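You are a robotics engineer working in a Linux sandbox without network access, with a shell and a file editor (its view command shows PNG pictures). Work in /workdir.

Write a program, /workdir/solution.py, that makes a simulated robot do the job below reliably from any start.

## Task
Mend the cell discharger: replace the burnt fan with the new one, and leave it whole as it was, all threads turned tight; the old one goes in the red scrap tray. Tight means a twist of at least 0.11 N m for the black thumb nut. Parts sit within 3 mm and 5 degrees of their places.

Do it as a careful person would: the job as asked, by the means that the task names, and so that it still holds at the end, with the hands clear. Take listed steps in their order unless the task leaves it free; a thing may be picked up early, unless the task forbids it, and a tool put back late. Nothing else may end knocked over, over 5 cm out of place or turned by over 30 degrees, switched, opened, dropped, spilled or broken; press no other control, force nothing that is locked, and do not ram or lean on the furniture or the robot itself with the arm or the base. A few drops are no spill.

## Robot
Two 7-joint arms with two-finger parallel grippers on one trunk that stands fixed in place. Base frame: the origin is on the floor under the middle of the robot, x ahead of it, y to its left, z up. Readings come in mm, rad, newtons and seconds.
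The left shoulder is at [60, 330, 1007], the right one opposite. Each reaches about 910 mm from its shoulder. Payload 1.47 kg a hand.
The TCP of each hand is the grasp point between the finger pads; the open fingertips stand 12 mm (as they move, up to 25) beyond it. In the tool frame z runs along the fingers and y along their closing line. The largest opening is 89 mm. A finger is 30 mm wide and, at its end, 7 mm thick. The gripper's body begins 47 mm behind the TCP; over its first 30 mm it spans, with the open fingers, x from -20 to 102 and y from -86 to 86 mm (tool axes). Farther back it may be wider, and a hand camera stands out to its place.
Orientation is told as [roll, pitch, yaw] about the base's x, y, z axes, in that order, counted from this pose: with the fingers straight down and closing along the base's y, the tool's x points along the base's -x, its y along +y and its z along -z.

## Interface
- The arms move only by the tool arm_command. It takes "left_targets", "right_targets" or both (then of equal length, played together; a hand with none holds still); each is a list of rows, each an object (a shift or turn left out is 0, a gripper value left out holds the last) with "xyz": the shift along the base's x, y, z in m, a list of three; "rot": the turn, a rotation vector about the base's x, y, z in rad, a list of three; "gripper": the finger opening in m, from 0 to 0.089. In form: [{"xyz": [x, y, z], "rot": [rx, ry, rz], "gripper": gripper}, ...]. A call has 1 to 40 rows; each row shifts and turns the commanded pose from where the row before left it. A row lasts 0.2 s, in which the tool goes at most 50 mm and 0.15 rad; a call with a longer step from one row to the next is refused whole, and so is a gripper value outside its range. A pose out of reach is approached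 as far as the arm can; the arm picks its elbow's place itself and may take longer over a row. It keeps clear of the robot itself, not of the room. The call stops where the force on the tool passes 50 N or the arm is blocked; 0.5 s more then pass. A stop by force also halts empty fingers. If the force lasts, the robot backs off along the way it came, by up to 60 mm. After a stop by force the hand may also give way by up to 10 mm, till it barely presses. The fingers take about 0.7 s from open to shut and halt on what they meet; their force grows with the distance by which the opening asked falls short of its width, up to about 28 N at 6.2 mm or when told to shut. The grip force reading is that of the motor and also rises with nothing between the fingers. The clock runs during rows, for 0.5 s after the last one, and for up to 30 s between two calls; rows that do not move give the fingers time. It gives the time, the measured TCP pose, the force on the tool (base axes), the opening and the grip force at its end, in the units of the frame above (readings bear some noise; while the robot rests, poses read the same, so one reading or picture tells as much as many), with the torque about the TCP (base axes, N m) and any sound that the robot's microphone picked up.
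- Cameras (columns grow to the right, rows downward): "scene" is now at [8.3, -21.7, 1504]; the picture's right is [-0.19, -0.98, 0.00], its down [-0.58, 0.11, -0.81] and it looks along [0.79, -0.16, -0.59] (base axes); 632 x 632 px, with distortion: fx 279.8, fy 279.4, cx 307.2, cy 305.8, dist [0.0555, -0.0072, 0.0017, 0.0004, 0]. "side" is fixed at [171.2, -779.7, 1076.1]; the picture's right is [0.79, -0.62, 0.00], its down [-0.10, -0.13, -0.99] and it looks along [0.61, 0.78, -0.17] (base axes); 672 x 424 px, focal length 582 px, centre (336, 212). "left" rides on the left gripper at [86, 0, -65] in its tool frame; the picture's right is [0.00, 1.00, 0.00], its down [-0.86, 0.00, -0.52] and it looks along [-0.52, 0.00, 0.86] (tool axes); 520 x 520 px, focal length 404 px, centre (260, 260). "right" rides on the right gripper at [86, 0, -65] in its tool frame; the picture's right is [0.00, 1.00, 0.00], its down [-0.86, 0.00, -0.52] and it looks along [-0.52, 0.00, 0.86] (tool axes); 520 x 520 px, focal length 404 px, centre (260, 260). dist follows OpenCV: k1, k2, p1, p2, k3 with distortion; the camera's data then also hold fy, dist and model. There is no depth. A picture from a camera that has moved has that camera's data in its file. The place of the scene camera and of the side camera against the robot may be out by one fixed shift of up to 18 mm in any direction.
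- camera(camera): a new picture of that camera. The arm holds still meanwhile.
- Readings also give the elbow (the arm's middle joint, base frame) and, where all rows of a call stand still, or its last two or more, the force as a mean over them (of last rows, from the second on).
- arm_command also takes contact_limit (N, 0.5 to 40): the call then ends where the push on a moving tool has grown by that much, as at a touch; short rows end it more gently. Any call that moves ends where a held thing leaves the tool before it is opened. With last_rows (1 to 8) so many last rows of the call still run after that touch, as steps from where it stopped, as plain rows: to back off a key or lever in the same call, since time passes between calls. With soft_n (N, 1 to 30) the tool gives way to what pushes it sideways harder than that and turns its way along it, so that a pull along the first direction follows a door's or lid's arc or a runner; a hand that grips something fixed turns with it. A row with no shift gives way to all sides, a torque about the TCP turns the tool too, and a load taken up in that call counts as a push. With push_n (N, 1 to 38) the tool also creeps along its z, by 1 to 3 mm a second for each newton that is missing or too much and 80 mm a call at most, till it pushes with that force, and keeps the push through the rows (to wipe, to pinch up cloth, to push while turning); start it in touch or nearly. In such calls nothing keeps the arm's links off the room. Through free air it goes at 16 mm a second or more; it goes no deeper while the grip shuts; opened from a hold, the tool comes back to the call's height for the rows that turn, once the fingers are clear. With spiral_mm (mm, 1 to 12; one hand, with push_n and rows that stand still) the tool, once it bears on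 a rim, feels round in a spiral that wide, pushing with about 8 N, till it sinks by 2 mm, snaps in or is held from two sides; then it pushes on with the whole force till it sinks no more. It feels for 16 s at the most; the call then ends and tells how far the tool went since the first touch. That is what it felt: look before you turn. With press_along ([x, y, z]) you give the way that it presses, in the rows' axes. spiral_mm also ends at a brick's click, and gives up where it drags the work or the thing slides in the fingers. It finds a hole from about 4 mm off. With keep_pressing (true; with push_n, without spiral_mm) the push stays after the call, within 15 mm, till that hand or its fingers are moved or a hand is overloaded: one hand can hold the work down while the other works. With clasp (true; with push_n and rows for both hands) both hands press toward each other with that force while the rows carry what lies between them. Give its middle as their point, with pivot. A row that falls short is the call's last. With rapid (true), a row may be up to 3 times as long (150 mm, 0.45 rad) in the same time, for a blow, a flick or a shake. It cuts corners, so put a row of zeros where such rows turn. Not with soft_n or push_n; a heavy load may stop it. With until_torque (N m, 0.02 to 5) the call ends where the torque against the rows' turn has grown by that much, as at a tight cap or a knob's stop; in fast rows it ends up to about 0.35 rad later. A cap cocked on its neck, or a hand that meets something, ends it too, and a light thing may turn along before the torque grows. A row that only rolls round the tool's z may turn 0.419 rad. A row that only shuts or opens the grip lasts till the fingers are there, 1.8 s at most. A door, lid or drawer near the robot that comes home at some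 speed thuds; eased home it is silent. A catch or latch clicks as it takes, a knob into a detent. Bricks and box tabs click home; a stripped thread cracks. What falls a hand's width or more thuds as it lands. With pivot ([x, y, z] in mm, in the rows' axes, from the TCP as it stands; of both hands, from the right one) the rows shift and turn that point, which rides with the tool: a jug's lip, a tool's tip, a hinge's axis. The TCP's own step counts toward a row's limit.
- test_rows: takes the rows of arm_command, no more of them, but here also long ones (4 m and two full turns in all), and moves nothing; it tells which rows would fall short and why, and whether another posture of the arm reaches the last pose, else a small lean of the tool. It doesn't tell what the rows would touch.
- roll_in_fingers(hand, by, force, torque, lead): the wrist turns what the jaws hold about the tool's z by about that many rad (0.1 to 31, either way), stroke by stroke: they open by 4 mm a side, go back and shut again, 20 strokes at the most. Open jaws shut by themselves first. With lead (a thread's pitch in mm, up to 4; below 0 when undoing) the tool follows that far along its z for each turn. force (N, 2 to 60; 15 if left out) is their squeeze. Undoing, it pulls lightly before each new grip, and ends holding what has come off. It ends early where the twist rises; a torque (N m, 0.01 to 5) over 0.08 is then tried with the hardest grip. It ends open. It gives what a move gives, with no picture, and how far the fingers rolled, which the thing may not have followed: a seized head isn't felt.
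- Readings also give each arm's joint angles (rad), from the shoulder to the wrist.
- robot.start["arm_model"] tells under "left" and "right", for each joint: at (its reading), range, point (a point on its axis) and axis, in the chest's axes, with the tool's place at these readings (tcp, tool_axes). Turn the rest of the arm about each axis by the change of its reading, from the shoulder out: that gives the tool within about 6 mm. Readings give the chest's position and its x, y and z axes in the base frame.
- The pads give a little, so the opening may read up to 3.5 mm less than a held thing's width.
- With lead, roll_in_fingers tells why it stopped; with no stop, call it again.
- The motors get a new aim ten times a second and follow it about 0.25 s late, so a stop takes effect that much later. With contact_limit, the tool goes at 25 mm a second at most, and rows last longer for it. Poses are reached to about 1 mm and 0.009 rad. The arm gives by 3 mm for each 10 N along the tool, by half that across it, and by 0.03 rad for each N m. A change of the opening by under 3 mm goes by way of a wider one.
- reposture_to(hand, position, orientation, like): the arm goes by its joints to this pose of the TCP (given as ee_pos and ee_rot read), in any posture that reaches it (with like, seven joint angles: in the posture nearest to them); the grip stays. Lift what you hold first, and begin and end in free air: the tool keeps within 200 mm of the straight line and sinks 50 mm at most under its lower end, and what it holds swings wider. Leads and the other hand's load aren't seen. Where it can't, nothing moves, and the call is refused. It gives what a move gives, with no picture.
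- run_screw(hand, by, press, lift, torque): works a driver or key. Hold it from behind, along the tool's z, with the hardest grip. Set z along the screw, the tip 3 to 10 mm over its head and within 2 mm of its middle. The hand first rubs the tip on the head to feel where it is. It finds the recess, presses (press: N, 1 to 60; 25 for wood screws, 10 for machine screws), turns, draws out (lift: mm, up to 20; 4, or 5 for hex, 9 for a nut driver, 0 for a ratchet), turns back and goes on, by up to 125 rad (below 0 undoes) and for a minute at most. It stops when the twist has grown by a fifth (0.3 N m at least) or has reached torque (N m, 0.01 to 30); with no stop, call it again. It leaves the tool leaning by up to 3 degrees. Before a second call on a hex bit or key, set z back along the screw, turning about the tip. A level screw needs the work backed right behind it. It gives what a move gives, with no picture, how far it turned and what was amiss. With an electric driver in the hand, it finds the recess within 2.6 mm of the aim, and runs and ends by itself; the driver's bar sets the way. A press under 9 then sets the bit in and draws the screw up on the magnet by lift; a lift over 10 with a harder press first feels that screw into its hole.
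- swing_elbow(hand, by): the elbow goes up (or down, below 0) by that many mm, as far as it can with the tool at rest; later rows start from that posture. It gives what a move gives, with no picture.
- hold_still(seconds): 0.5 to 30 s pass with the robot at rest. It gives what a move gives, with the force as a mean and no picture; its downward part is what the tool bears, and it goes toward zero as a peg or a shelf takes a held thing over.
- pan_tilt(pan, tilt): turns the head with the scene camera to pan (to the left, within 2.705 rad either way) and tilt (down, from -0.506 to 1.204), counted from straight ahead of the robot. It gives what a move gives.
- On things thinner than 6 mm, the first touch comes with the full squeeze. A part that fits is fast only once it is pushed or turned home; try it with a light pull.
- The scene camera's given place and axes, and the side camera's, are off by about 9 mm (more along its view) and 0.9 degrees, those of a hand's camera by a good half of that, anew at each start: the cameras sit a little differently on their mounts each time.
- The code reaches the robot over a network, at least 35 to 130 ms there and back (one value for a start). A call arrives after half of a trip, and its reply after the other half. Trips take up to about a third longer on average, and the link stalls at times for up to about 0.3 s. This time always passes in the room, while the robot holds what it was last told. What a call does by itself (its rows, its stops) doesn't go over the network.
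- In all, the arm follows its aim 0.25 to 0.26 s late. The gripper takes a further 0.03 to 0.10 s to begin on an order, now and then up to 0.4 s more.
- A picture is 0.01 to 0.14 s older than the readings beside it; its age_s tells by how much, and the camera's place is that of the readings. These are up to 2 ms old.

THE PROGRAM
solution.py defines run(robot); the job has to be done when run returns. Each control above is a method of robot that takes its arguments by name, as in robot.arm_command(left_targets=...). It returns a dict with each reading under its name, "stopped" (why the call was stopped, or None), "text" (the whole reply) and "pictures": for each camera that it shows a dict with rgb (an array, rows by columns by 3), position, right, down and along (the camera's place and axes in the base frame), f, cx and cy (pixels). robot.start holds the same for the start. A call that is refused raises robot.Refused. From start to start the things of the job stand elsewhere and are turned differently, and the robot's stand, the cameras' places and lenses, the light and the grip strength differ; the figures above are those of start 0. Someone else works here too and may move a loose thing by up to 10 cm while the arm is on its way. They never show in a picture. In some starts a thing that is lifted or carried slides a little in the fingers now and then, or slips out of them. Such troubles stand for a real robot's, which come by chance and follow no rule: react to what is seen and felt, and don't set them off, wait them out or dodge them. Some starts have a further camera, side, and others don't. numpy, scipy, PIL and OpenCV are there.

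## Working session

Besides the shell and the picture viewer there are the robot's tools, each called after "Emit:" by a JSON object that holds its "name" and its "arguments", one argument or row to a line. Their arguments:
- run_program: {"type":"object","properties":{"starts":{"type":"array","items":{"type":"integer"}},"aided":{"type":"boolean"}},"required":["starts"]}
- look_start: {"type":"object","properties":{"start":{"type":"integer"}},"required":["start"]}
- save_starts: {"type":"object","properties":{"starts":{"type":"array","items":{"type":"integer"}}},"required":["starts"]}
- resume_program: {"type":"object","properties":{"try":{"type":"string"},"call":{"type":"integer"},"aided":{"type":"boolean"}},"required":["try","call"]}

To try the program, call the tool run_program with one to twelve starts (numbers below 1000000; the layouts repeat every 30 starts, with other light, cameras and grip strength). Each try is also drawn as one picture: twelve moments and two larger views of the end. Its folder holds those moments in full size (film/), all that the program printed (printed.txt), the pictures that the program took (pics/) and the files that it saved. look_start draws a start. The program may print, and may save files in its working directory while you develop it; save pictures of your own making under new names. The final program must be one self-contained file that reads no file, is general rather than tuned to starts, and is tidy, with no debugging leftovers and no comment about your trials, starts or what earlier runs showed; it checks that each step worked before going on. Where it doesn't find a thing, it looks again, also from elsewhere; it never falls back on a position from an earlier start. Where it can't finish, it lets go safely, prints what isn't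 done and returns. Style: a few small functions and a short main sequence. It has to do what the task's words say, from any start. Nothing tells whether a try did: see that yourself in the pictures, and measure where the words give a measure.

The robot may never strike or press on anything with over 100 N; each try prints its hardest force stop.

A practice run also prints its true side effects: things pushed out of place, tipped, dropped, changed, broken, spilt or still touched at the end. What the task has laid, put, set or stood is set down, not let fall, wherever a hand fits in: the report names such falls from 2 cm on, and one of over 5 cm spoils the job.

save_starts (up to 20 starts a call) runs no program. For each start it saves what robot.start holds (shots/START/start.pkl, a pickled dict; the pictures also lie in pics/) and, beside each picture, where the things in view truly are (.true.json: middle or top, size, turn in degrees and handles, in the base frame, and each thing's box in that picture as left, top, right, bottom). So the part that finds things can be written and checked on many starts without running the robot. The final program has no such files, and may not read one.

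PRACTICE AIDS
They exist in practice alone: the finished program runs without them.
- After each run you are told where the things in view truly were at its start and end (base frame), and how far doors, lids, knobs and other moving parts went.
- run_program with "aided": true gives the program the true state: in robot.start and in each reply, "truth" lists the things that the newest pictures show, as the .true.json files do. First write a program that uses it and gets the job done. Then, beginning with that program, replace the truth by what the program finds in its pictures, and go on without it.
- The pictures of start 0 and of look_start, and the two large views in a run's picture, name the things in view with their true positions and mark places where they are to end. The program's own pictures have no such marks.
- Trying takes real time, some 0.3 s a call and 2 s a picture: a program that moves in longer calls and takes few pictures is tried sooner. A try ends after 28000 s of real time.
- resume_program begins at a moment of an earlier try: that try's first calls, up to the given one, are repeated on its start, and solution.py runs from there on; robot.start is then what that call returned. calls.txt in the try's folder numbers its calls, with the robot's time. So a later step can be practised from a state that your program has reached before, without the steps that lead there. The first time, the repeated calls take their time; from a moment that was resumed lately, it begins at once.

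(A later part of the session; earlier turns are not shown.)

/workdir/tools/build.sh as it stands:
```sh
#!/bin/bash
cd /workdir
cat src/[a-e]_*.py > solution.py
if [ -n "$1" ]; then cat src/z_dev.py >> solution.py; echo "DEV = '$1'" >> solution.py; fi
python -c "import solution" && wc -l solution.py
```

```bash
cd /workdir && cat src/e_job.py
```

```text
# ---------------------------------------------------------------- the bench

SURVEY = [pose([620, y, 1050], attitude(0, 0.54)) for y in (-160, 60, -380)]
MAP_HALF, MAP_STEP = 440, 2
OVER_STACK = pose([0, 0, 38], attitude(0))
TRAVEL = 52  # how high above the guard the hand moves about


class Bench(Things):
    """What is known of the bench, and the ways of looking for things on it."""

    def __init__(self, robot):
        super().__init__()
        self.hand, self.device = Hand(robot), level(z=848)  # a rough height, till the device is seen
        self.floor = self.room = self.slope = None
        self.taken, self.barred = [], []  # places and grips that were tried for the part at hand

    def go(self, goal, opening=None):
        """Takes the hand to the goal by a way that clears the stack."""
        self.hand.travel(goal, self.device[2, 3] + TRAVEL, opening)

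    def rest(self):
        self.hand.rise(self.device[2, 3] + TRAVEL)
        with suppress(Unreachable):
            self.go(HOME)
        self.hand.home()

    def look_from(self, goal):
        self.go(goal, None if self.hand.held else 88)
        return self.hand.look()

    def look_down_on(self, frame):
        """A picture straight down, with the place clear of the fingers if the arm reaches so far."""
        above = level(*frame[:2, 3], self.device[2, 3] + 70, bearing(frame))
        poses = (above @ pose([-back, 0, 0], attitude(0, 0.54)) for back in range(110, 900, 20))
        return self.look_from(next(filter(in_reach, poses)))

    def lying(self, thing, frame, on=BENCH):
        """The frame set level on the bench, or on something else."""
        return level(*frame[:2, 3], self.device[2, 3] + on + thing.height, yaw_of(frame))

    def on_stack(self, part):
        x, y, z = (inv(self.device) @ part.frame)[:3, 3]
        return np.hypot(x, y) < 45 and z > -25

    def at_seat(self, part):
        return self.on_stack(part) and apart(part.frame, self.device @ part.seat) < 5

    def map_bench(self, views):
        """Notes the free room, and whatever stands behind the bare wood as a steep slope."""
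        self.floor = level(*self.device[:2, 3], self.device[2, 3] + BENCH)
        wood = bare_wood(views, self.floor, MAP_HALF, MAP_STEP)
        self.room = cv2.distanceTransform(wood, cv2.DIST_L2, 5) * MAP_STEP
        steps = np.arange(-MAP_HALF, MAP_HALF + 1, MAP_STEP)
        far = maximum_filter1d(np.where(wood, steps[:, None], -MAP_HALF).max(0), 35)
        self.slope = carried(self.floor, [(x + rise / 1.4, y, rise) for x, y in zip(far[::5], steps[::5])
                                          for rise in range(0, 270, 15) if x > 60])

    def obstacles(self, but):
        """Points on and under the tops of all known things."""
        across = np.linspace(-1, 1, 9)
        tops = [(self.device, grid(55 * across, np.arange(-60, 111, 10), [BOX_TOP])),
                (self.device, grid(28 * across, 28 * across, [14])),
                (self.tray.frame, np.array(self.tray.edges)[:, :3])]
        tops += [(part.frame, grid(across, across, [0]) * part.width / 2)
                 for part in self.parts if part is not but and not self.on_stack(part)]
        points = np.vstack([carried(*top).reshape(-1, 3) for top in tops])
        points = np.vstack([points - [0, 0, depth] for depth in range(0, 120, 12)])
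        return np.vstack([self.slope, points[points[:, 2] > self.floor[2, 3] + 8]])

    def free_places(self, part):
        """Places on bare wood, with room for the fingers, the best first."""
        cells = np.argwhere(self.room[::5, ::5] > 20) * 5
        places = carried(self.floor, np.c_[cells * MAP_STEP - MAP_HALF, np.zeros(len(cells))])
        need = 22 + 0.42 * part.width
        margins = [self.room[tuple(cells.T)] - need - 5, 690 - norm((places - SHOULDER)[:, :2], axis=1)]
        margins += [norm(places[:, :2] - other.frame[:2, 3], axis=1) - need - 0.8 * other.width
                    for other in self.parts if other is not part and not self.on_stack(other)]
        margins += [norm(places[:, :2] - place[:2, 3], axis=1) - 2 * need for place in self.taken]
        score = np.min(margins, axis=0).clip(max=12) - 0.04 * norm(places - self.floor[:3, 3], axis=1)
        return [level(*places[k]) for k in np.argsort(-score)[:300] if score[k] > -25]

    def fits_in(self, tool, part, points, gap=6):
        above = raised(tool, self.device[2, 3] + TRAVEL - tool[2, 3])
        return in_reach(tool) and in_reach(above) and clearance(tool, part.width + 14, points) > gap

    def may_be(self, part, frame, view):
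        """Whether a sighting can be the part: something bears it, and it is not another part."""
        x, y, z = (inv(self.device) @ frame)[:3, 3]
        sight = unit(frame[:3, 3] - view.camera[:3, 3])
        for other in self.parts:
            if other is not part and other.frame is not None:
                gap = (other.frame - frame)[:3, 3]
                twin = other.width == part.width and norm(np.cross(sight, gap)) < 0.8 * part.width
                if twin or norm(gap / [15, 15, 6]) < 1:
                    return False
        on_box = z < BOX_TOP + 30 and abs(x) < 60 and abs(y - 25) < 90
        return z < BENCH + 30 or on_box or np.hypot(x, y) < 45

    def search(self, thing, heights):
        """Looks where the thing was last, then all over the bench, and closely at what may be it."""
        finder = tray_sightings if thing is self.tray else sightings
        yaw = 0 if thing.frame is None else yaw_of(thing.frame)

        def seen(view, around, radius):
            around = level(*around[:3, 3], yaw)
            return [(frame, share) for on in heights
                    for frame, share in finder(view, thing, self.lying(thing, around, on), radius)
                    if thing not in self.parts or self.may_be(thing, frame, view)]

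        def places():
            yield thing.frame, 130
            for goal in SURVEY + [goal @ level(-40, 70, yaw=0.5) for goal in SURVEY]:
                view = self.look_from(goal)
                yield best(seen(view, view.camera, 260), 0.4), 25

        found = []
        for place, radius in places():
            if place is not None:
                view = self.look_down_on(place)
                found += [(read_fan(view, frame) if thing is self.fan else frame, share)
                          for frame, share in seen(view, place, radius)]
            if best(found, 0.6) is not None:
                break
        if best(found) is None:
            raise Trouble(f'the {thing.name} is not to be seen')
        thing.frame = best(found)

    def over_stack(self):
        """Brings the hand over the stack, takes the device's place from its label anew."""
        riders = [(part, inv(self.device) @ part.frame) for part in self.parts
                  if part is not self.hand.held and self.on_stack(part)]
        for _ in range(3):
            view = self.look_from(self.device @ OVER_STACK)
            self.label.frame = self.device @ self.label.seat
            frame = best([fit(view, self.label, self.label.frame, reach=6)], 0.65)
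            if frame is None:
                self.search(self.label, [self.label.seat[2, 3]])
            else:
                self.label.frame = frame
            self.device = self.label.frame @ inv(self.label.seat)
            for part, place in riders:
                part.frame = self.device @ place
            if apart(view.tool, self.device) < 8:
                return view
        raise Trouble('the discharger does not stay put')

    def seated(self, part, within=1.5):
        """Whether a picture shows the part in its place on the device."""
        view = self.over_stack()
        seat = self.device @ part.seat
        frame = best([fit(view, part, seat)], 0.35)
        if frame is None or apart(frame, seat) > within:
            return False
        part.frame = seat if part in self.nuts else frame
        return True

    def find(self, part):
        if not (self.on_stack(part) and self.seated(part, 5)):
            self.search(part, [BENCH, BOX_TOP, part.seat[2, 3] - part.height, STUD_TOP])


# ---------------------------------------------------------------- the steps

def circle_guard(bench):
    """Pictures of the guard from several sides, slants and offsets."""
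    for turn, lean, roll, side in ((0, 0.5, 0, 45), (1.2, 0.15, 0, 0), (0.4, 0.2, -0.3, -30),
                                   (-0.4, 0.2, 0.3, 30), (-1.2, 0.15, 0, 0), (0, 0.1, 0, -40)):
        axes = attitude(turn, lean, roll)
        yield bench.look_from(bench.device @ pose(axes @ [0, side, -68], axes))


def rough_sightings(view, guard, around, radius):
    """Fits of the guard at several heights, since the camera is not yet calibrated."""
    return [found for height in (0, -6, 6, -12, 12)
            for found in sightings(view, guard, raised(around, height), radius, LOOSE)]


def find_device(bench, views):
    """Finds the device in the views, and calibrates the camera on its guard."""
    hand, guard = bench.hand, bench.guard
    frame = best((found for view in views for found in rough_sightings(
        view, guard, level(*view.camera[:2, 3], bench.device[2, 3]), 200)), 0.45)
    if frame is None:
        raise Trouble('the discharger is not to be seen')
    bench.device = level(*frame[:2, 3], bench.device[2, 3], yaw_of(frame))
    fits = [(view, best(rough_sightings(view, guard, bench.device, 30), 0.45))
            for view in [*circle_guard(bench), *views]]
    hand.skew, bench.device = calibrate(guard, [pair for pair in fits if pair[1] is not None])
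    view = bench.look_from(bench.device @ OVER_STACK)
    device = best([fit(view, guard, bench.device)], 0.45)
    label = best([fit(view, bench.label, bench.device @ bench.label.seat)])
    if device is None or label is None:
        raise Trouble('the discharger is not where it was')
    bench.device, bench.label.seat = device, inv(device) @ label
    hand.mount = (hand.mount + inv(hand.tool) @ view.told) / 2  # half a turn apart, a bias cancels
    for part in (*bench.nuts, guard, bench.filter, bench.burnt):
        part.frame = device @ part.seat


def survey(bench):
    """Finds the device, the free room, the new fan and the tray."""
    bench.hand.clear_left_arm()
    bench.hand.home()
    views = [bench.look_from(goal) for goal in SURVEY]
    find_device(bench, views)
    for view in views:
        view.camera = view.told @ bench.hand.skew
    bench.map_bench(views)
    for thing, finder in ((bench.fan, sightings), (bench.tray, tray_sightings)):
        thing.frame = best(found for view in views for found in finder(
            view, thing, bench.lying(thing, view.camera), 260))
        if thing.frame is None:
            bench.search(thing, [BENCH])


def choose_grip(bench, part):
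    """The handiest grip for which there is room, and which has not failed before."""
    if not part.turns and upright(part.frame):
        part.frame = level(*part.frame[:3, 3], yaw_of(bench.device))
    if bench.at_seat(part) and upright(part.frame):
        return grasp(part)
    points, ways = bench.obstacles(part), grips(part)
    gaps = [-30] if bench.on_stack(part) else [6, 0, -5, -9, -14]
    for gap, (turn, tool) in [(0, ways[0]), *product(gaps, ways)]:
        camera = carried(tool, bench.hand.mount[:3, 3])
        untried = all(norm(camera - old) > 5 for old in bench.barred)
        if untried and bench.fits_in(tool, part, points, gap):
            bench.barred.append(camera)
            if not part.turns and upright(part.frame):
                part.frame = part.frame @ level(yaw=turn)
            return inv(part.frame) @ tool
    raise Trouble(f'the hand cannot get at the {part.name}')


def hover(bench, part):
    """Brings the open fingers over the part and aims anew from there; gives the grip."""
    for _ in range(3):
        grip, before = choose_grip(bench, part), part.frame
        bench.go(raised(before, part.depth + 12) @ grip, part.width + 14)
        if bench.at_seat(part):
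            return grip
        view, stand = bench.hand.look(), before if part.turns else part.standing()
        frame = refit(view, part, [before], LYING, [(stand, LYING), *part.fallen(stand)])
        if frame is None:
            break
        part.frame = frame
        if frame[:3, 2] @ before[:3, 2] > 0.96:
            return grip
    raise Trouble(f'the {part.name} is not as it was seen')


def close_in(hand, part, goal):
    """Lowers the open fingers around the part."""
    hand.settle(raised(goal, part.depth + 5), 1.5)
    if hand.move(goal, step=2.5, touch=4):
        short = hand.above(goal)
        if short > 0.4 * part.depth:
            raise Trouble(f'something is in the way of the fingers at the {part.name}')
        goal = raised(goal, short + 0.5)
    hand.settle(goal, 0.7)


def make_room(bench, part):
    """Moves a loose neighbour away from a part on which several grips have failed."""
    bench.barred.clear()
    near = [other for other in bench.parts if other is not part and not bench.on_stack(other)
            and apart(other.frame, part.frame) < 15 + (other.width + part.width) / 2]
    if near:
        take_off(bench, near[0])


def pick_up(bench, part):
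    """Finds the part, grips or unscrews it, notes how it sits in the fingers and lifts it."""
    if len(bench.barred) > 2:
        make_room(bench, part)
    bench.find(part)
    hand, stacked, grip = bench.hand, bench.on_stack(part), hover(bench, part)
    close_in(hand, part, part.frame @ grip)
    if part in bench.nuts and bench.at_seat(part):
        if not hand.unscrew():
            raise Trouble('the nut does not come off')
        hand.held, hand.hold = part, inv(grip)
    else:
        hand.shut_on(part)
        view = hand.look()
        frame = best([fit(view, part, part.frame, reach=4)], 0.3)
        hand.held, hand.hold = part, inv(view.tool) @ (part.frame if frame is None else frame)
    top = bench.device[2, 3] + STUD_TOP + 12 + part.height if stacked else part.frame[2, 3] + 10
    if not hand.lift(top - (hand.tool @ hand.hold)[2, 3]):
        raise Trouble(f'the {part.name} is held fast')
    bench.taken, bench.barred = [], []


def take(bench, part):
    """Gets the part squarely into the fingers, by way of a handier place if need be."""
    for _ in range(5):
        pick_up(bench, part)
        error = bench.hand.hold @ grasp(part)
        if Rot.from_matrix(error[:3, :3]).magnitude() < 0.2 and norm(error[:2, 3]) < 5:
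            return
        park(bench, part)
    raise Trouble(f'the {part.name} cannot be gripped squarely')


def set_down(bench, part, place):
    """Lowers the held part till it stands, and lets go."""
    hand = bench.hand
    bench.taken.append(place)
    bench.go(raised(place, 32) @ inv(hand.hold))
    early = 10 * len(bench.taken) + (0 if hand.check_hold(hand.look()) else 6)
    goal = place @ inv(hand.hold)
    stands = (hand.move(raised(goal, 8), step=4, touch=4)
              or hand.move(raised(goal, -12), step=1.5, touch=3))
    if not stands or hand.above(goal) > early:
        raise Trouble(f'the {part.name} does not stand where it should')
    hand.open(part.width + 10)
    hand.move(raised(hand.tool, 30), step=8)


def park(bench, part):
    """Sets the held part, as upright as the hand can, on a place where it can be gripped squarely."""
    hand, points = bench.hand, bench.obstacles(part)
    lean = wrap(np.arctan2(hand.hold[0, 2], -hand.hold[2, 2]) - 0.7) + 0.7
    axes = attitude(0, np.clip(lean, -0.1, 1.2)) @ hand.hold[:3, :3]
    headings = yaw_of(bench.device) + np.array([0, 0.6, -0.6, 1.2, -1.2])
    for gap, place, heading in product((12, 3), bench.free_places(part), headings):
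        place = bench.lying(part, place @ level(yaw=heading))
        stand = place if part.turns else part.resting(place, axes)
        tools = stand @ inv(hand.hold), place @ grasp(part)
        if all(bench.fits_in(tool, part, points, gap) for tool in tools):
            return set_down(bench, part, stand)
    bench.taken.clear()
    raise Trouble(f'there is no room for the {part.name}')


def take_off(bench, part):
    pick_up(bench, part)
    park(bench, part)
    if part in bench.nuts:
        bench.rest()


def scrap(bench, part):
    """Lays the burnt fan in the tray; the leaning hand reaches farther."""
    hand, tray = bench.hand, bench.tray
    bench.search(tray, [BENCH])
    take(bench, part)
    points, middle = bench.obstacles(part), bench.lying(part, tray.frame, TRAY_FLOOR)[:3, 3]
    places = (level(*middle, bearing(tray.frame) + turn) @ twist([-back, 0, 24 * tilt, 0, -tilt, 0])
              for tilt, back, turn in product((0, 0.2, 0.4), (0, 15), (0, 0.3, -0.3, 0.6, -0.6)))
    place = next((at for at in places if bench.fits_in(at @ inv(hand.hold), part, points, -6)), None)
    if place is None:
        raise Trouble('the tray is out of reach')
    set_down(bench, part, place)
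    bench.search(tray, [BENCH])
    bench.search(part, [TRAY_FLOOR])
    if apart(part.frame, tray.frame) > 45:
        raise Trouble('the burnt fan is not in the tray')


def slip_on(bench, part, short=0.0):
    """Lowers the held part over the studs, to `short` mm above its seat, and lets go."""
    hand = bench.hand
    if not hand.check_hold(bench.over_stack()):
        raise Trouble(f'the {part.name} sits askew in the fingers')
    seat = raised(bench.device @ part.seat, short)
    over = raised(seat, STUD_TOP + 3 + part.height - part.seat[2, 3] - short)
    hand.move(over @ inv(hand.hold))
    hand.settle(over @ inv(hand.hold), 0.45)
    hand.move(raised(seat, -2) @ inv(hand.hold), step=1.5, touch=3)
    for feel in (True, False):
        if hand.check_hold(hand.look()) and -2.5 < hand.above(seat @ inv(hand.hold)) < 1.3:
            return hand.open(part.width + 12)
        if feel:
            hand.call('arm_command', right_targets=[STILL] * 5, push_n=8, spiral_mm=3)
    way_back = 3, 3, 3, -hand.above(over @ inv(hand.hold))
    if all(map(hand.lift, way_back)):  # what withstands this pull is on after all
        raise Trouble(f'the {part.name} does not go onto the studs')


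def put_on(bench, part):
    take(bench, part)
    slip_on(bench, part)
    bench.hand.move(raised(bench.hand.tool, 30), step=8)
    if not bench.seated(part):
        raise Trouble(f'the {part.name} does not sit in its place')


def screw_on(bench, nut):
    hand = bench.hand
    take(bench, nut)
    slip_on(bench, nut, THREAD)
    hand.settle(bench.lying(nut, nut.frame, THREAD + 0.5) @ grasp(nut), 0.7)
    tight = hand.tighten()
    hand.move(raised(hand.tool, 25), step=8)
    bench.rest()
    if not (bench.seated(nut) and tight):
        raise Trouble('the nut is not screwed down tight')


def persist(bench, step, *parts):
    """Runs a step; after trouble it begins anew, with an empty hand, from what it then finds."""
    for attempt in range(10):
        try:
            if attempt:
                bench.rest()
            if bench.hand.held:
                park(bench, bench.hand.held)
            step(bench, *parts)
            return True
        except (Trouble, ValueError) as trouble:
            print(f'{step.__name__}: {trouble}')
    return False


def withdraw(bench):
    """Takes the hand away; a part without a place is first stood on whatever is beside the device."""
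    hand = bench.hand
    if not persist(bench, Bench.rest) and hand.held:
        with suppress(Trouble):
            bench.go(bench.device @ level(y=-130) @ OVER_STACK)
        with suppress(Trouble):
            hand.move(raised(hand.tool, 15 - hand.above(bench.floor)), step=4, touch=4)
        hand.open(88)
        persist(bench, Bench.rest)


def run(robot):
    bench = Bench(robot)
    steps = [(survey,), *((take_off, part) for part in (*bench.nuts, bench.guard, bench.filter)),
             (scrap, bench.burnt), *((put_on, part) for part in (bench.fan, bench.filter, bench.guard)),
             *((screw_on, nut) for nut in bench.nuts)]
    while steps and persist(bench, *steps[0]):
        steps.pop(0)
    withdraw(bench)
    for step, *parts in steps:
        print('Not done:', step.__name__, *(part.name for part in parts))
```

```bash
cd /workdir && cp -r src src_034 && sed -i 's/way_back = 3, 3, 3, -hand.above/way_back = 3, 3, 3, 3, 3, -hand.above/' src/e_job.py && grep -n "way_back" src/e_job.py && tools/build.sh && awk 'length>105' solution.py | wc -l && grep -n -i -E "DEV|debug|truth|open\(|print\(|start [0-9]|run [0-9]" solution.py | grep -v -i device; python -m pyflakes solution.py 2>/dev/null; cp solution.py final_035.py; md5sum solution.py; cat src/a_geometry.py src/b_parts.py src/c_vision.py
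```

```text
377:    way_back = 3, 3, 3, 3, 3, -hand.above(over @ inv(hand.hold))
378:    if all(map(hand.lift, way_back)):  # what withstands this pull is on after all
1046 solution.py
0
549:    def open(self, opening):
556:            self.open(part.width + 14)
565:        self.open(self.held.width + 12)
925:    hand.open(part.width + 10)
982:            return hand.open(part.width + 12)
1021:            print(f'{step.__name__}: {trouble}')
1033:        hand.open(88)
1046:        print('Not done:', step.__name__, *(part.name for part in parts))
b492164d1c0c31f34ccc5e95ed6178c7  solution.py
"""Replace the cell discharger's burnt fan with the right hand and its camera (mm, rad, N).

The thumb nuts, the guard and the filter come off the two studs and wait on the bench. The burnt fan
goes into the tray, and the stack is built up again on the new fan. The sequence is in run().
"""
from contextlib import suppress
from dataclasses import dataclass
from functools import cache
from itertools import product

import cv2
import numpy as np
from numpy.linalg import inv, norm
from scipy.ndimage import gaussian_filter1d, map_coordinates, maximum_filter1d
from scipy.optimize import least_squares
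from scipy.spatial import ConvexHull
from scipy.spatial.transform import Rotation as Rot


class Trouble(Exception):
    """A step did not work; it may be tried again."""


class Unreachable(Trouble):
    """The arm cannot make a move."""


# ---------------------------------------------------------------- poses

def pose(place, axes=np.eye(3)):
    frame = np.eye(4)
    frame[:3, :3], frame[:3, 3] = axes, place
    return frame


def level(x=0.0, y=0.0, z=0.0, yaw=0.0):
    return pose([x, y, z], Rot.from_euler('z', yaw).as_matrix())


def twist(six):
    return pose(six[:3], Rot.from_rotvec(six[3:6]).as_matrix())


def attitude(heading, lean=0.0, roll=0.0):
    """Tool axes with the camera's side toward `heading` and the fingers leaning that way."""
    return Rot.from_euler('xyz', [np.pi + roll, -lean, heading]).as_matrix()


def raised(frame, height):
    return level(z=height) @ frame


def carried(frame, points):
    return np.asarray(points) @ frame[:3, :3].T + frame[:3, 3]


def yaw_of(frame):
    return np.arctan2(frame[1, 0], frame[0, 0])


def upright(frame):
    return frame[2, 2] > 0.95


def apart(a, b):
    return norm(a[:2, 3] - b[:2, 3])


def wrap(angle):
    return (angle + np.pi) % (2 * np.pi) - np.pi


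def unit(vectors):
    return vectors / (norm(vectors, axis=-1, keepdims=True) + 1e-9)


def grid(*axes):
    return np.stack(np.meshgrid(*axes, indexing='ij'), -1)


# ---------------------------------------------------------------- the parts
# A part's frame lies in the middle of its top face. An edge is (x, y, z, nx, ny, wall): the part's
# tint falls along n, and a wall that faces the camera shows its lower end instead.

LYING = np.array([5, 5, 0, 0, 0, 0.1])  # how far a fit may shift and turn a part
ROLLING = np.array([5, 5, 0, 0, 0, 0.5])
SINKING = np.array([0, 0, 5, 0, 0, 0])
LOOSE = np.array([5, 5, 5, 0.1, 0.1, 0.1])


def ring(radius, sign=1, x=0, y=0, z=0):
    angles = np.linspace(0, 2 * np.pi, 4 * int(4 + radius * 0.6), endpoint=False) + 0.1
    return [(x + radius * c, y + radius * s, z, sign * c, sign * s, 0)
            for c, s in zip(np.cos(angles), np.sin(angles))]


def outline(half_x, half_y, wall=0.0):
    steps = list(product((-1, 1), np.linspace(-0.85, 0.85, 16)))
    return ([(s * half_x, t * half_y, 0, s, 0, wall) for s, t in steps]
            + [(t * half_x, s * half_y, 0, 0, s, wall) for s, t in steps])


def holes(sign):
    return [edge for at in product((-20, 20), repeat=2) for edge in ring(2.55, sign, *at)]


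@dataclass(eq=False)
class Thing:
    name: str
    width: float
    height: float
    tint: tuple               # mix of red, green and blue in which it shows best
    bands: list               # (outer radius, shade) from the middle outward
    edges: list
    seat: np.ndarray = None   # its place in the device's frame, which is the seated guard's
    depth: float = 0          # how far the fingertips go below its top
    lean: float = 0           # how far the hand leans when it takes it
    blur: float = 0           # how far its bands may lie off in a slanted view
    turns: int = 4            # symmetry of its edges, 0 if it is round
    frame: np.ndarray = None  # where it was last known to be

    @property
    def narrowest(self):
        return self.width if self.turns else self.height

    def fallen(self, frame):
        """The ways in which it may be propped up where it would lie at `frame`, with their slack."""
        tilts = product((0.3, 0.55), np.arange(8) * np.pi / 4)
        return [(frame @ twist(tilt * np.array([0, 0, self.width / 2, np.cos(a), np.sin(a), 0])), LOOSE)
                for tilt, a in tilts]

    def contour(self, eye):
        """Points of its edges as seen from `eye`, with their normals and tangents."""
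        edges = np.array(self.edges, float)
        points, normals = edges[:, :3], edges[:, 3:] * [1, 1, 0]
        points[:, 2] -= edges[:, 5] * (((eye - points) * normals).sum(1) > 0)
        return points, normals, np.cross([0, 0, 1], normals)


class Nut(Thing):
    """A knurled head on a collar; it may also rest on the rims of both, on its side or head down."""
    solid = np.array([edge[:3] for radius, z in ((9.2, 0), (10, -0.6), (10, -9.6), (6, -14))
                      for edge in ring(radius, z=z)])

    def contour(self, eye):
        """Its silhouette, and the edges of the face that is turned to the eye."""
        solid, ray = self.solid, unit(eye + [0.01, 0, 7])
        side = unit(np.cross([0, 0, 1], ray))
        flat = solid @ np.c_[side, np.cross(ray, side)]
        corners = ConvexHull(flat).vertices
        corners = np.r_[corners, corners[0]]
        way = np.r_[0, norm(np.diff(flat[corners], axis=0), axis=1).cumsum()]
        before, points, after = (
            np.transpose([np.interp(np.linspace(0, way[-1], 48, endpoint=False) + ahead, way[:-1], axis,
                                    period=way[-1]) for axis in solid[corners[:-1]].T])
            for ahead in (-1, 0, 1))
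        normals = unit(np.cross(after - before, ray))
        faces = super().contour(eye)
        shown = np.where(faces[0][:, 2] < 0, -ray[2], ray[2]) > 0.3
        return [np.vstack([rim, face[shown]])
                for rim, face in zip((points, normals, np.cross(ray, normals)), faces)]

    def resting(self, frame, axes):
        """Its frame when it rests, turned to these axes, where it would stand at `frame`."""
        x, y, z = (self.solid @ axes.T).T
        return frame @ pose([-(x.min() + x.max()) / 2, -(y.min() + y.max()) / 2,
                             -self.height - z.min()], axes)

    def tipped(self, frame, tilt):
        return self.resting(frame, Rot.from_euler('y', tilt).as_matrix())

    def fallen(self, frame):
        ways = [(np.pi, 0), *product((0.85, np.pi / 2), np.arange(8) * np.pi / 4)]
        return [(self.tipped(frame @ level(yaw=yaw), tilt), ROLLING) for tilt, yaw in ways]

    def standing(self):
        """The frame from which it has leaned forward to where it lies."""
        return self.frame @ inv(self.tipped(level(), np.arccos(self.frame[2, 2].clip(-1, 1))))


YELLOW, BLUE, DARK = (0.5, 0.5, -1), (0, 0, 1), (-0.5, -0.3, -0.2)
GRILLE = [(3.9, 1), (6.8, 0), (9.15, 1), (11.8, 0), (14.15, 1), (16.8, 0), (19.15, 1), (22.7, 0)]
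BARS = [edge for radius, shade in GRILLE for edge in ring(radius, 2 * shade - 1)
        if min(abs(edge[0]), abs(edge[1])) > 2]
STUD_TOP, BOX_TOP, TRAY_FLOOR, BENCH = 8.0, -62.0, -105.0, -108.0
THREAD, PITCH = 4.3, 0.7


class Things:
    def __init__(self):
        self.guard = Thing('fan guard', 56, 8, YELLOW, GRILLE + [(27, 1)],
                           BARS + holes(-1) + outline(28, 28, wall=8), level(), depth=7.2)
        self.filter = Thing('dust filter', 53, 8, BLUE, [(22.3, 0), (26, 1)],
                            ring(22.45, -1) + holes(-1), level(z=-8), depth=7.2)
        self.burnt = Thing('burnt fan', 50, 20, DARK,
                           [(10.7, 0.5), (23, 1), (26, 0.8), (32, 0.5), (40, 0)],
                           outline(25, 25, wall=20) + ring(10.7, -1) + ring(22.8) + holes(1),
                           level(z=-16), depth=18, lean=0.6)
        self.fan = Thing('new fan', 50, 20, DARK, [(10.7, 0), (24, 1)],
                         outline(25, 25, wall=20) + ring(10.7, -1), level(z=-16), depth=18)
        self.nuts = [Nut('thumb nut', 20, 14, DARK, [(10, 1), (14, 0.4), (22, 0)],
                         ring(2.1) + ring(3, z=-14), level(x, -x, 14), depth=11.5, blur=5, turns=0)
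                     for x in (20, -20)]
        self.label = Thing('discharger', 30, 0, YELLOW, [(15, 1), (25, 0.5), (32, 0)],
                           outline(15, 25), level(0, 75, -61), blur=3, turns=2)
        self.tray = Thing('scrap tray', 110, 28, (), [], outline(55, 65))
        self.parts = [*self.nuts, self.guard, self.filter, self.burnt, self.fan]


# ---------------------------------------------------------------- seeing

def camera_pose(picture):
    axes = np.array([picture[name] for name in ('right', 'down', 'along')]).T
    return pose(picture['position'], Rot.from_matrix(axes).as_matrix())


class View:
    """A picture of the hand's camera; `skew` is how that camera sits off its given mount."""

    def __init__(self, picture, mount, skew):
        self.told = camera_pose(picture)
        self.camera, self.tool = self.told @ skew, self.told @ inv(mount)
        self.rgb = np.asarray(picture['rgb'], np.float32)
        self.f, self.centre = picture['f'], np.array([picture['cx'], picture['cy']]) - 0.5
        self.tinted = cache(lambda tint: self.rgb @ np.float32(tint))

    def pixels(self, frame, points):
        rays = carried(inv(self.camera) @ frame, points)
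        return rays[..., :2] / np.maximum(rays[..., 2:], 1) * self.f + self.centre

    def shows(self, pixels):
        return (abs(pixels - self.centre) < self.centre - 4).all(-1)

    def plan(self, frame, half, step=1.0):
        """The picture laid flat on the frame's xy plane (rows along x), and each cell's pixel."""
        steps = np.arange(-half, half + step / 2, step)
        pixels = self.pixels(frame, grid(steps, steps, [0])[:, :, 0]).astype(np.float32)
        flat = cv2.remap(self.rgb, pixels, None, cv2.INTER_LINEAR, borderMode=cv2.BORDER_REPLICATE)
        return flat, pixels


def trace(view, thing, frame, reach):
    """Finds each of the thing's edges within `reach` mm of where the frame puts it."""
    eye = (inv(frame) @ view.camera)[:3, 3]
    points, normals, tangents = thing.contour(eye)
    pixel = norm(eye) / view.f
    steps = np.arange(-reach - 3 * pixel, reach + 3 * pixel, pixel / 4)
    samples = (points[:, None, None] + normals[:, None, None] * steps[:, None, None]
               + tangents[:, None, None] * np.array([[-0.4], [0], [0.4]]))
    shades = map_coordinates(view.tinted(thing.tint), view.pixels(frame, samples).T[::-1],
                             order=1, mode='nearest')
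    fall = -4 * gaussian_filter1d(shades.mean(0).T, 3, order=1)
    if not thing.turns and upright(frame):
        fall = abs(fall)  # a nut's hole may then look light or dark
    rows, peak = np.arange(len(points)), (fall * np.exp(-0.5 * (steps / reach) ** 2)).argmax(1)
    around = np.clip(peak[:, None] + np.arange(-6, 7), 0, len(steps) - 1)
    mass = np.maximum(fall[rows[:, None], around] - 0.6 * fall[rows, peak][:, None], 1e-6)
    found = points + normals * ((mass * steps[around]).sum(1) / mass.sum(1))[:, None]
    pixels = view.pixels(frame, found)
    across = unit(view.pixels(frame, found + 0.1 * tangents) - pixels)[:, ::-1] * [1, -1]
    weight = np.clip((fall[rows, peak] - 1.5) / 8, 0, 1) * view.shows(pixels)
    return points, pixels, across, weight


def misses(view, frame, traced, scale):
    """Each edge's miss in the picture, in units of `scale` pixels, with strays capped."""
    points, pixels, across, weight = traced
    miss = ((view.pixels(frame, points) - pixels) * across).sum(1) / scale
    return weight * miss / np.hypot(1, miss)


def fit(view, thing, guess, slack=LYING, reach=2.0):
    """The thing's frame near the guess, and the share of its edges that the picture bears out."""
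    change, slack = np.zeros(6), slack * [1, 1, 1, 1, 1, thing.turns > 0 or not upright(guess)]

    def moved(x):
        return level(*guess[:3, 3]) @ twist(x * slack) @ level(*-guess[:3, 3]) @ guess

    for reach in np.geomspace(reach, 0.8, 3 + int(reach / 3)):
        traced = trace(view, thing, moved(change), reach)
        change = least_squares(lambda x: np.r_[misses(view, moved(x), traced, reach), x], change,
                               ftol=1e-4).x
    frame, weight = moved(change), traced[3]
    return frame, np.mean((weight > 0.3) & (abs(misses(view, frame, traced, 1)) < 0.7 * weight))


def rivals(view, thing, ways, to_beat):
    """Fits of less likely poses, which have to win by a good margin."""
    fits = (fit(view, thing, *way, reach=3) for way in ways if to_beat < 0.85)
    return [(frame, share - 0.15) for frame, share in fits]


def refit(view, thing, guesses, slack, others=()):
    """The best fit within the slack, unless a tilt or another pose is borne out far better."""
    plain = [fit(view, thing, guess, slack, 3) for guess in guesses]
    others = [*((frame, LOOSE) for frame, _ in plain), *others]
    return best(plain + rivals(view, thing, others, max(share for _, share in plain)), 0.3)


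def blobs(view, thing, around, radius):
    """Places on a level plane where the thing's round pattern shows, the likeliest first."""
    outer, shades = np.array(thing.bands).T
    size = int(outer[-1])
    distance = norm(grid(*[np.arange(-size, size + 1.0)] * 2), axis=-1)
    window = np.float32(distance <= size)
    pattern = np.float32(np.r_[shades, 0][np.searchsorted(outer, distance)])
    pattern = (pattern - pattern[window > 0].mean()) * window
    flat, pixels = view.plan(raised(level(*around[:3, 3]), -thing.blur), radius + size)
    flat = flat @ np.float32(thing.tint)
    mean, power = (cv2.filter2D(flat ** n, -1, window / window.sum()) for n in (1, 2))
    score = cv2.filter2D(flat, -1, pattern) / np.sqrt(np.maximum(power - mean ** 2, 0) + 100)
    score = (score * view.shows(pixels))[size:-size, size:-size] / norm(pattern) / norm(window)
    peaks = np.argwhere((score > 0.25) & (score == cv2.dilate(score, np.ones((15, 15)))))
    peaks = sorted(peaks, key=lambda peak: -score[tuple(peak)])[:5]
    return [around[:3, 3] + [*(peak - radius), 0] for peak in peaks]


def sightings(view, thing, around, radius, slack=LYING):
    """Fits of the thing, lying about level with `around` and within `radius` of it."""
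    for place in blobs(view, thing, around, radius):
        turns = np.arange(-np.pi, np.pi, 0.3) / thing.turns if thing.turns else [0]
        guess = max((level(*place, yaw_of(around) + turn) for turn in turns),
                    key=lambda turned: trace(view, thing, turned, 0.7 + thing.blur)[3].sum())
        frame, share = fit(view, thing, guess, slack, 2 + thing.blur)
        yield frame, share
        if share > 0.2 and slack is LYING:
            yield from rivals(view, thing, thing.fallen(guess), share)


def tray_sightings(view, tray, around, radius):
    """Red patches of the tray's size; the less of that size shows, the lower their share."""
    half = radius + 90
    flat, pixels = view.plan(raised(level(*around[:3, 3]), -10), half)
    red = np.uint8(view.shows(pixels) & (flat[..., 0] > 1.7 * flat[..., 1:].max(-1) + 8))
    for patch in cv2.findContours(red.T.copy(), cv2.RETR_EXTERNAL, cv2.CHAIN_APPROX_SIMPLE)[0]:
        (x, y), sides, angle = cv2.minAreaRect(patch)
        if cv2.contourArea(patch) > 3000:
            yaw = np.radians(angle + 90 * (sides[0] > sides[1]))
            yield (level(*around[:3, 3]) @ level(x - half, y - half, 0, yaw),
                   1 - norm(np.sort(sides) - [114, 134]) / 40)


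def best(fits, least=0.5):
    """The frame that is borne out best, or None."""
    frame, share = max(fits, key=lambda found: found[1], default=(None, 0))
    return frame if share >= least else None


def read_fan(view, frame):
    """The fan's frame turned so that its print stands as the burnt fan's did."""
    x, y = np.moveaxis(grid(*[np.arange(-8, 8.1, 0.25)] * 2), -1, 0)
    inside = np.hypot(x, y) < 8.5
    lines = (abs(x - 2.6) < 1.6) & (abs(y) < 7.3) | (abs(x + 4) < 2) & (abs(y) < 5.5)
    turns = [frame @ level(yaw=k * np.pi / 2) for k in range(4)]
    return min(turns, key=lambda turned: np.corrcoef(
        view.plan(turned, 8, 0.25)[0].sum(-1)[inside], lines[inside])[0, 1])


def calibrate(guard, fits):
    """The camera's skew and the guard's frame that explain all its (view, frame) fits together."""
    if len(fits) < 7:
        raise Trouble('the guard shows in too few pictures')
    traces = [(view, trace(view, guard, frame, 0.8)) for view, frame in fits]
    start = level(*fits[0][1][:3, 3], yaw_of(fits[0][1]))

    def cost(x, scale):
        for view, _ in traces:
            view.camera = view.told @ twist(x[:6])
        frame = start @ level(*x[6:])
        return np.concatenate([misses(view, frame, traced, scale) for view, traced in traces])

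    x = np.zeros(10)
    for scale in (30, 3, 1):
        x = least_squares(cost, x, args=(scale,), x_scale='jac').x
    if np.median(abs(cost(x, 1))) > 0.5:
        raise Trouble('the pictures of the guard do not agree')
    return twist(x[:6]), start @ level(*x[6:])


def bare_wood(views, centre, half, step):
    """Cells of the bench around `centre` that some view shows as light, warm and smooth."""
    wood = False
    for view in views:
        flat, pixels = view.plan(centre, half, step)
        red, green, blue = np.log(cv2.blur(flat, (3, 3)) + 4).transpose(2, 0, 1)
        warmth, grain = red - blue, cv2.blur(abs(green - cv2.blur(green, (9, 9))), (7, 7))
        warm = view.shows(pixels) & (warmth > 0.1) & (warmth < 0.8) & (red > green - 0.03)
        light = warm & (green >= np.percentile(green[warm], 65))
        warmth, shade = warmth - np.median(warmth[light]), green - np.median(green[light])
        wood |= warm & (warmth > -0.14) & (warmth < 0.2) & (shade - 10 * grain.clip(max=0.025) > -0.45)
    return cv2.morphologyEx(np.uint8(wood), cv2.MORPH_OPEN, np.ones((7, 7)))
```

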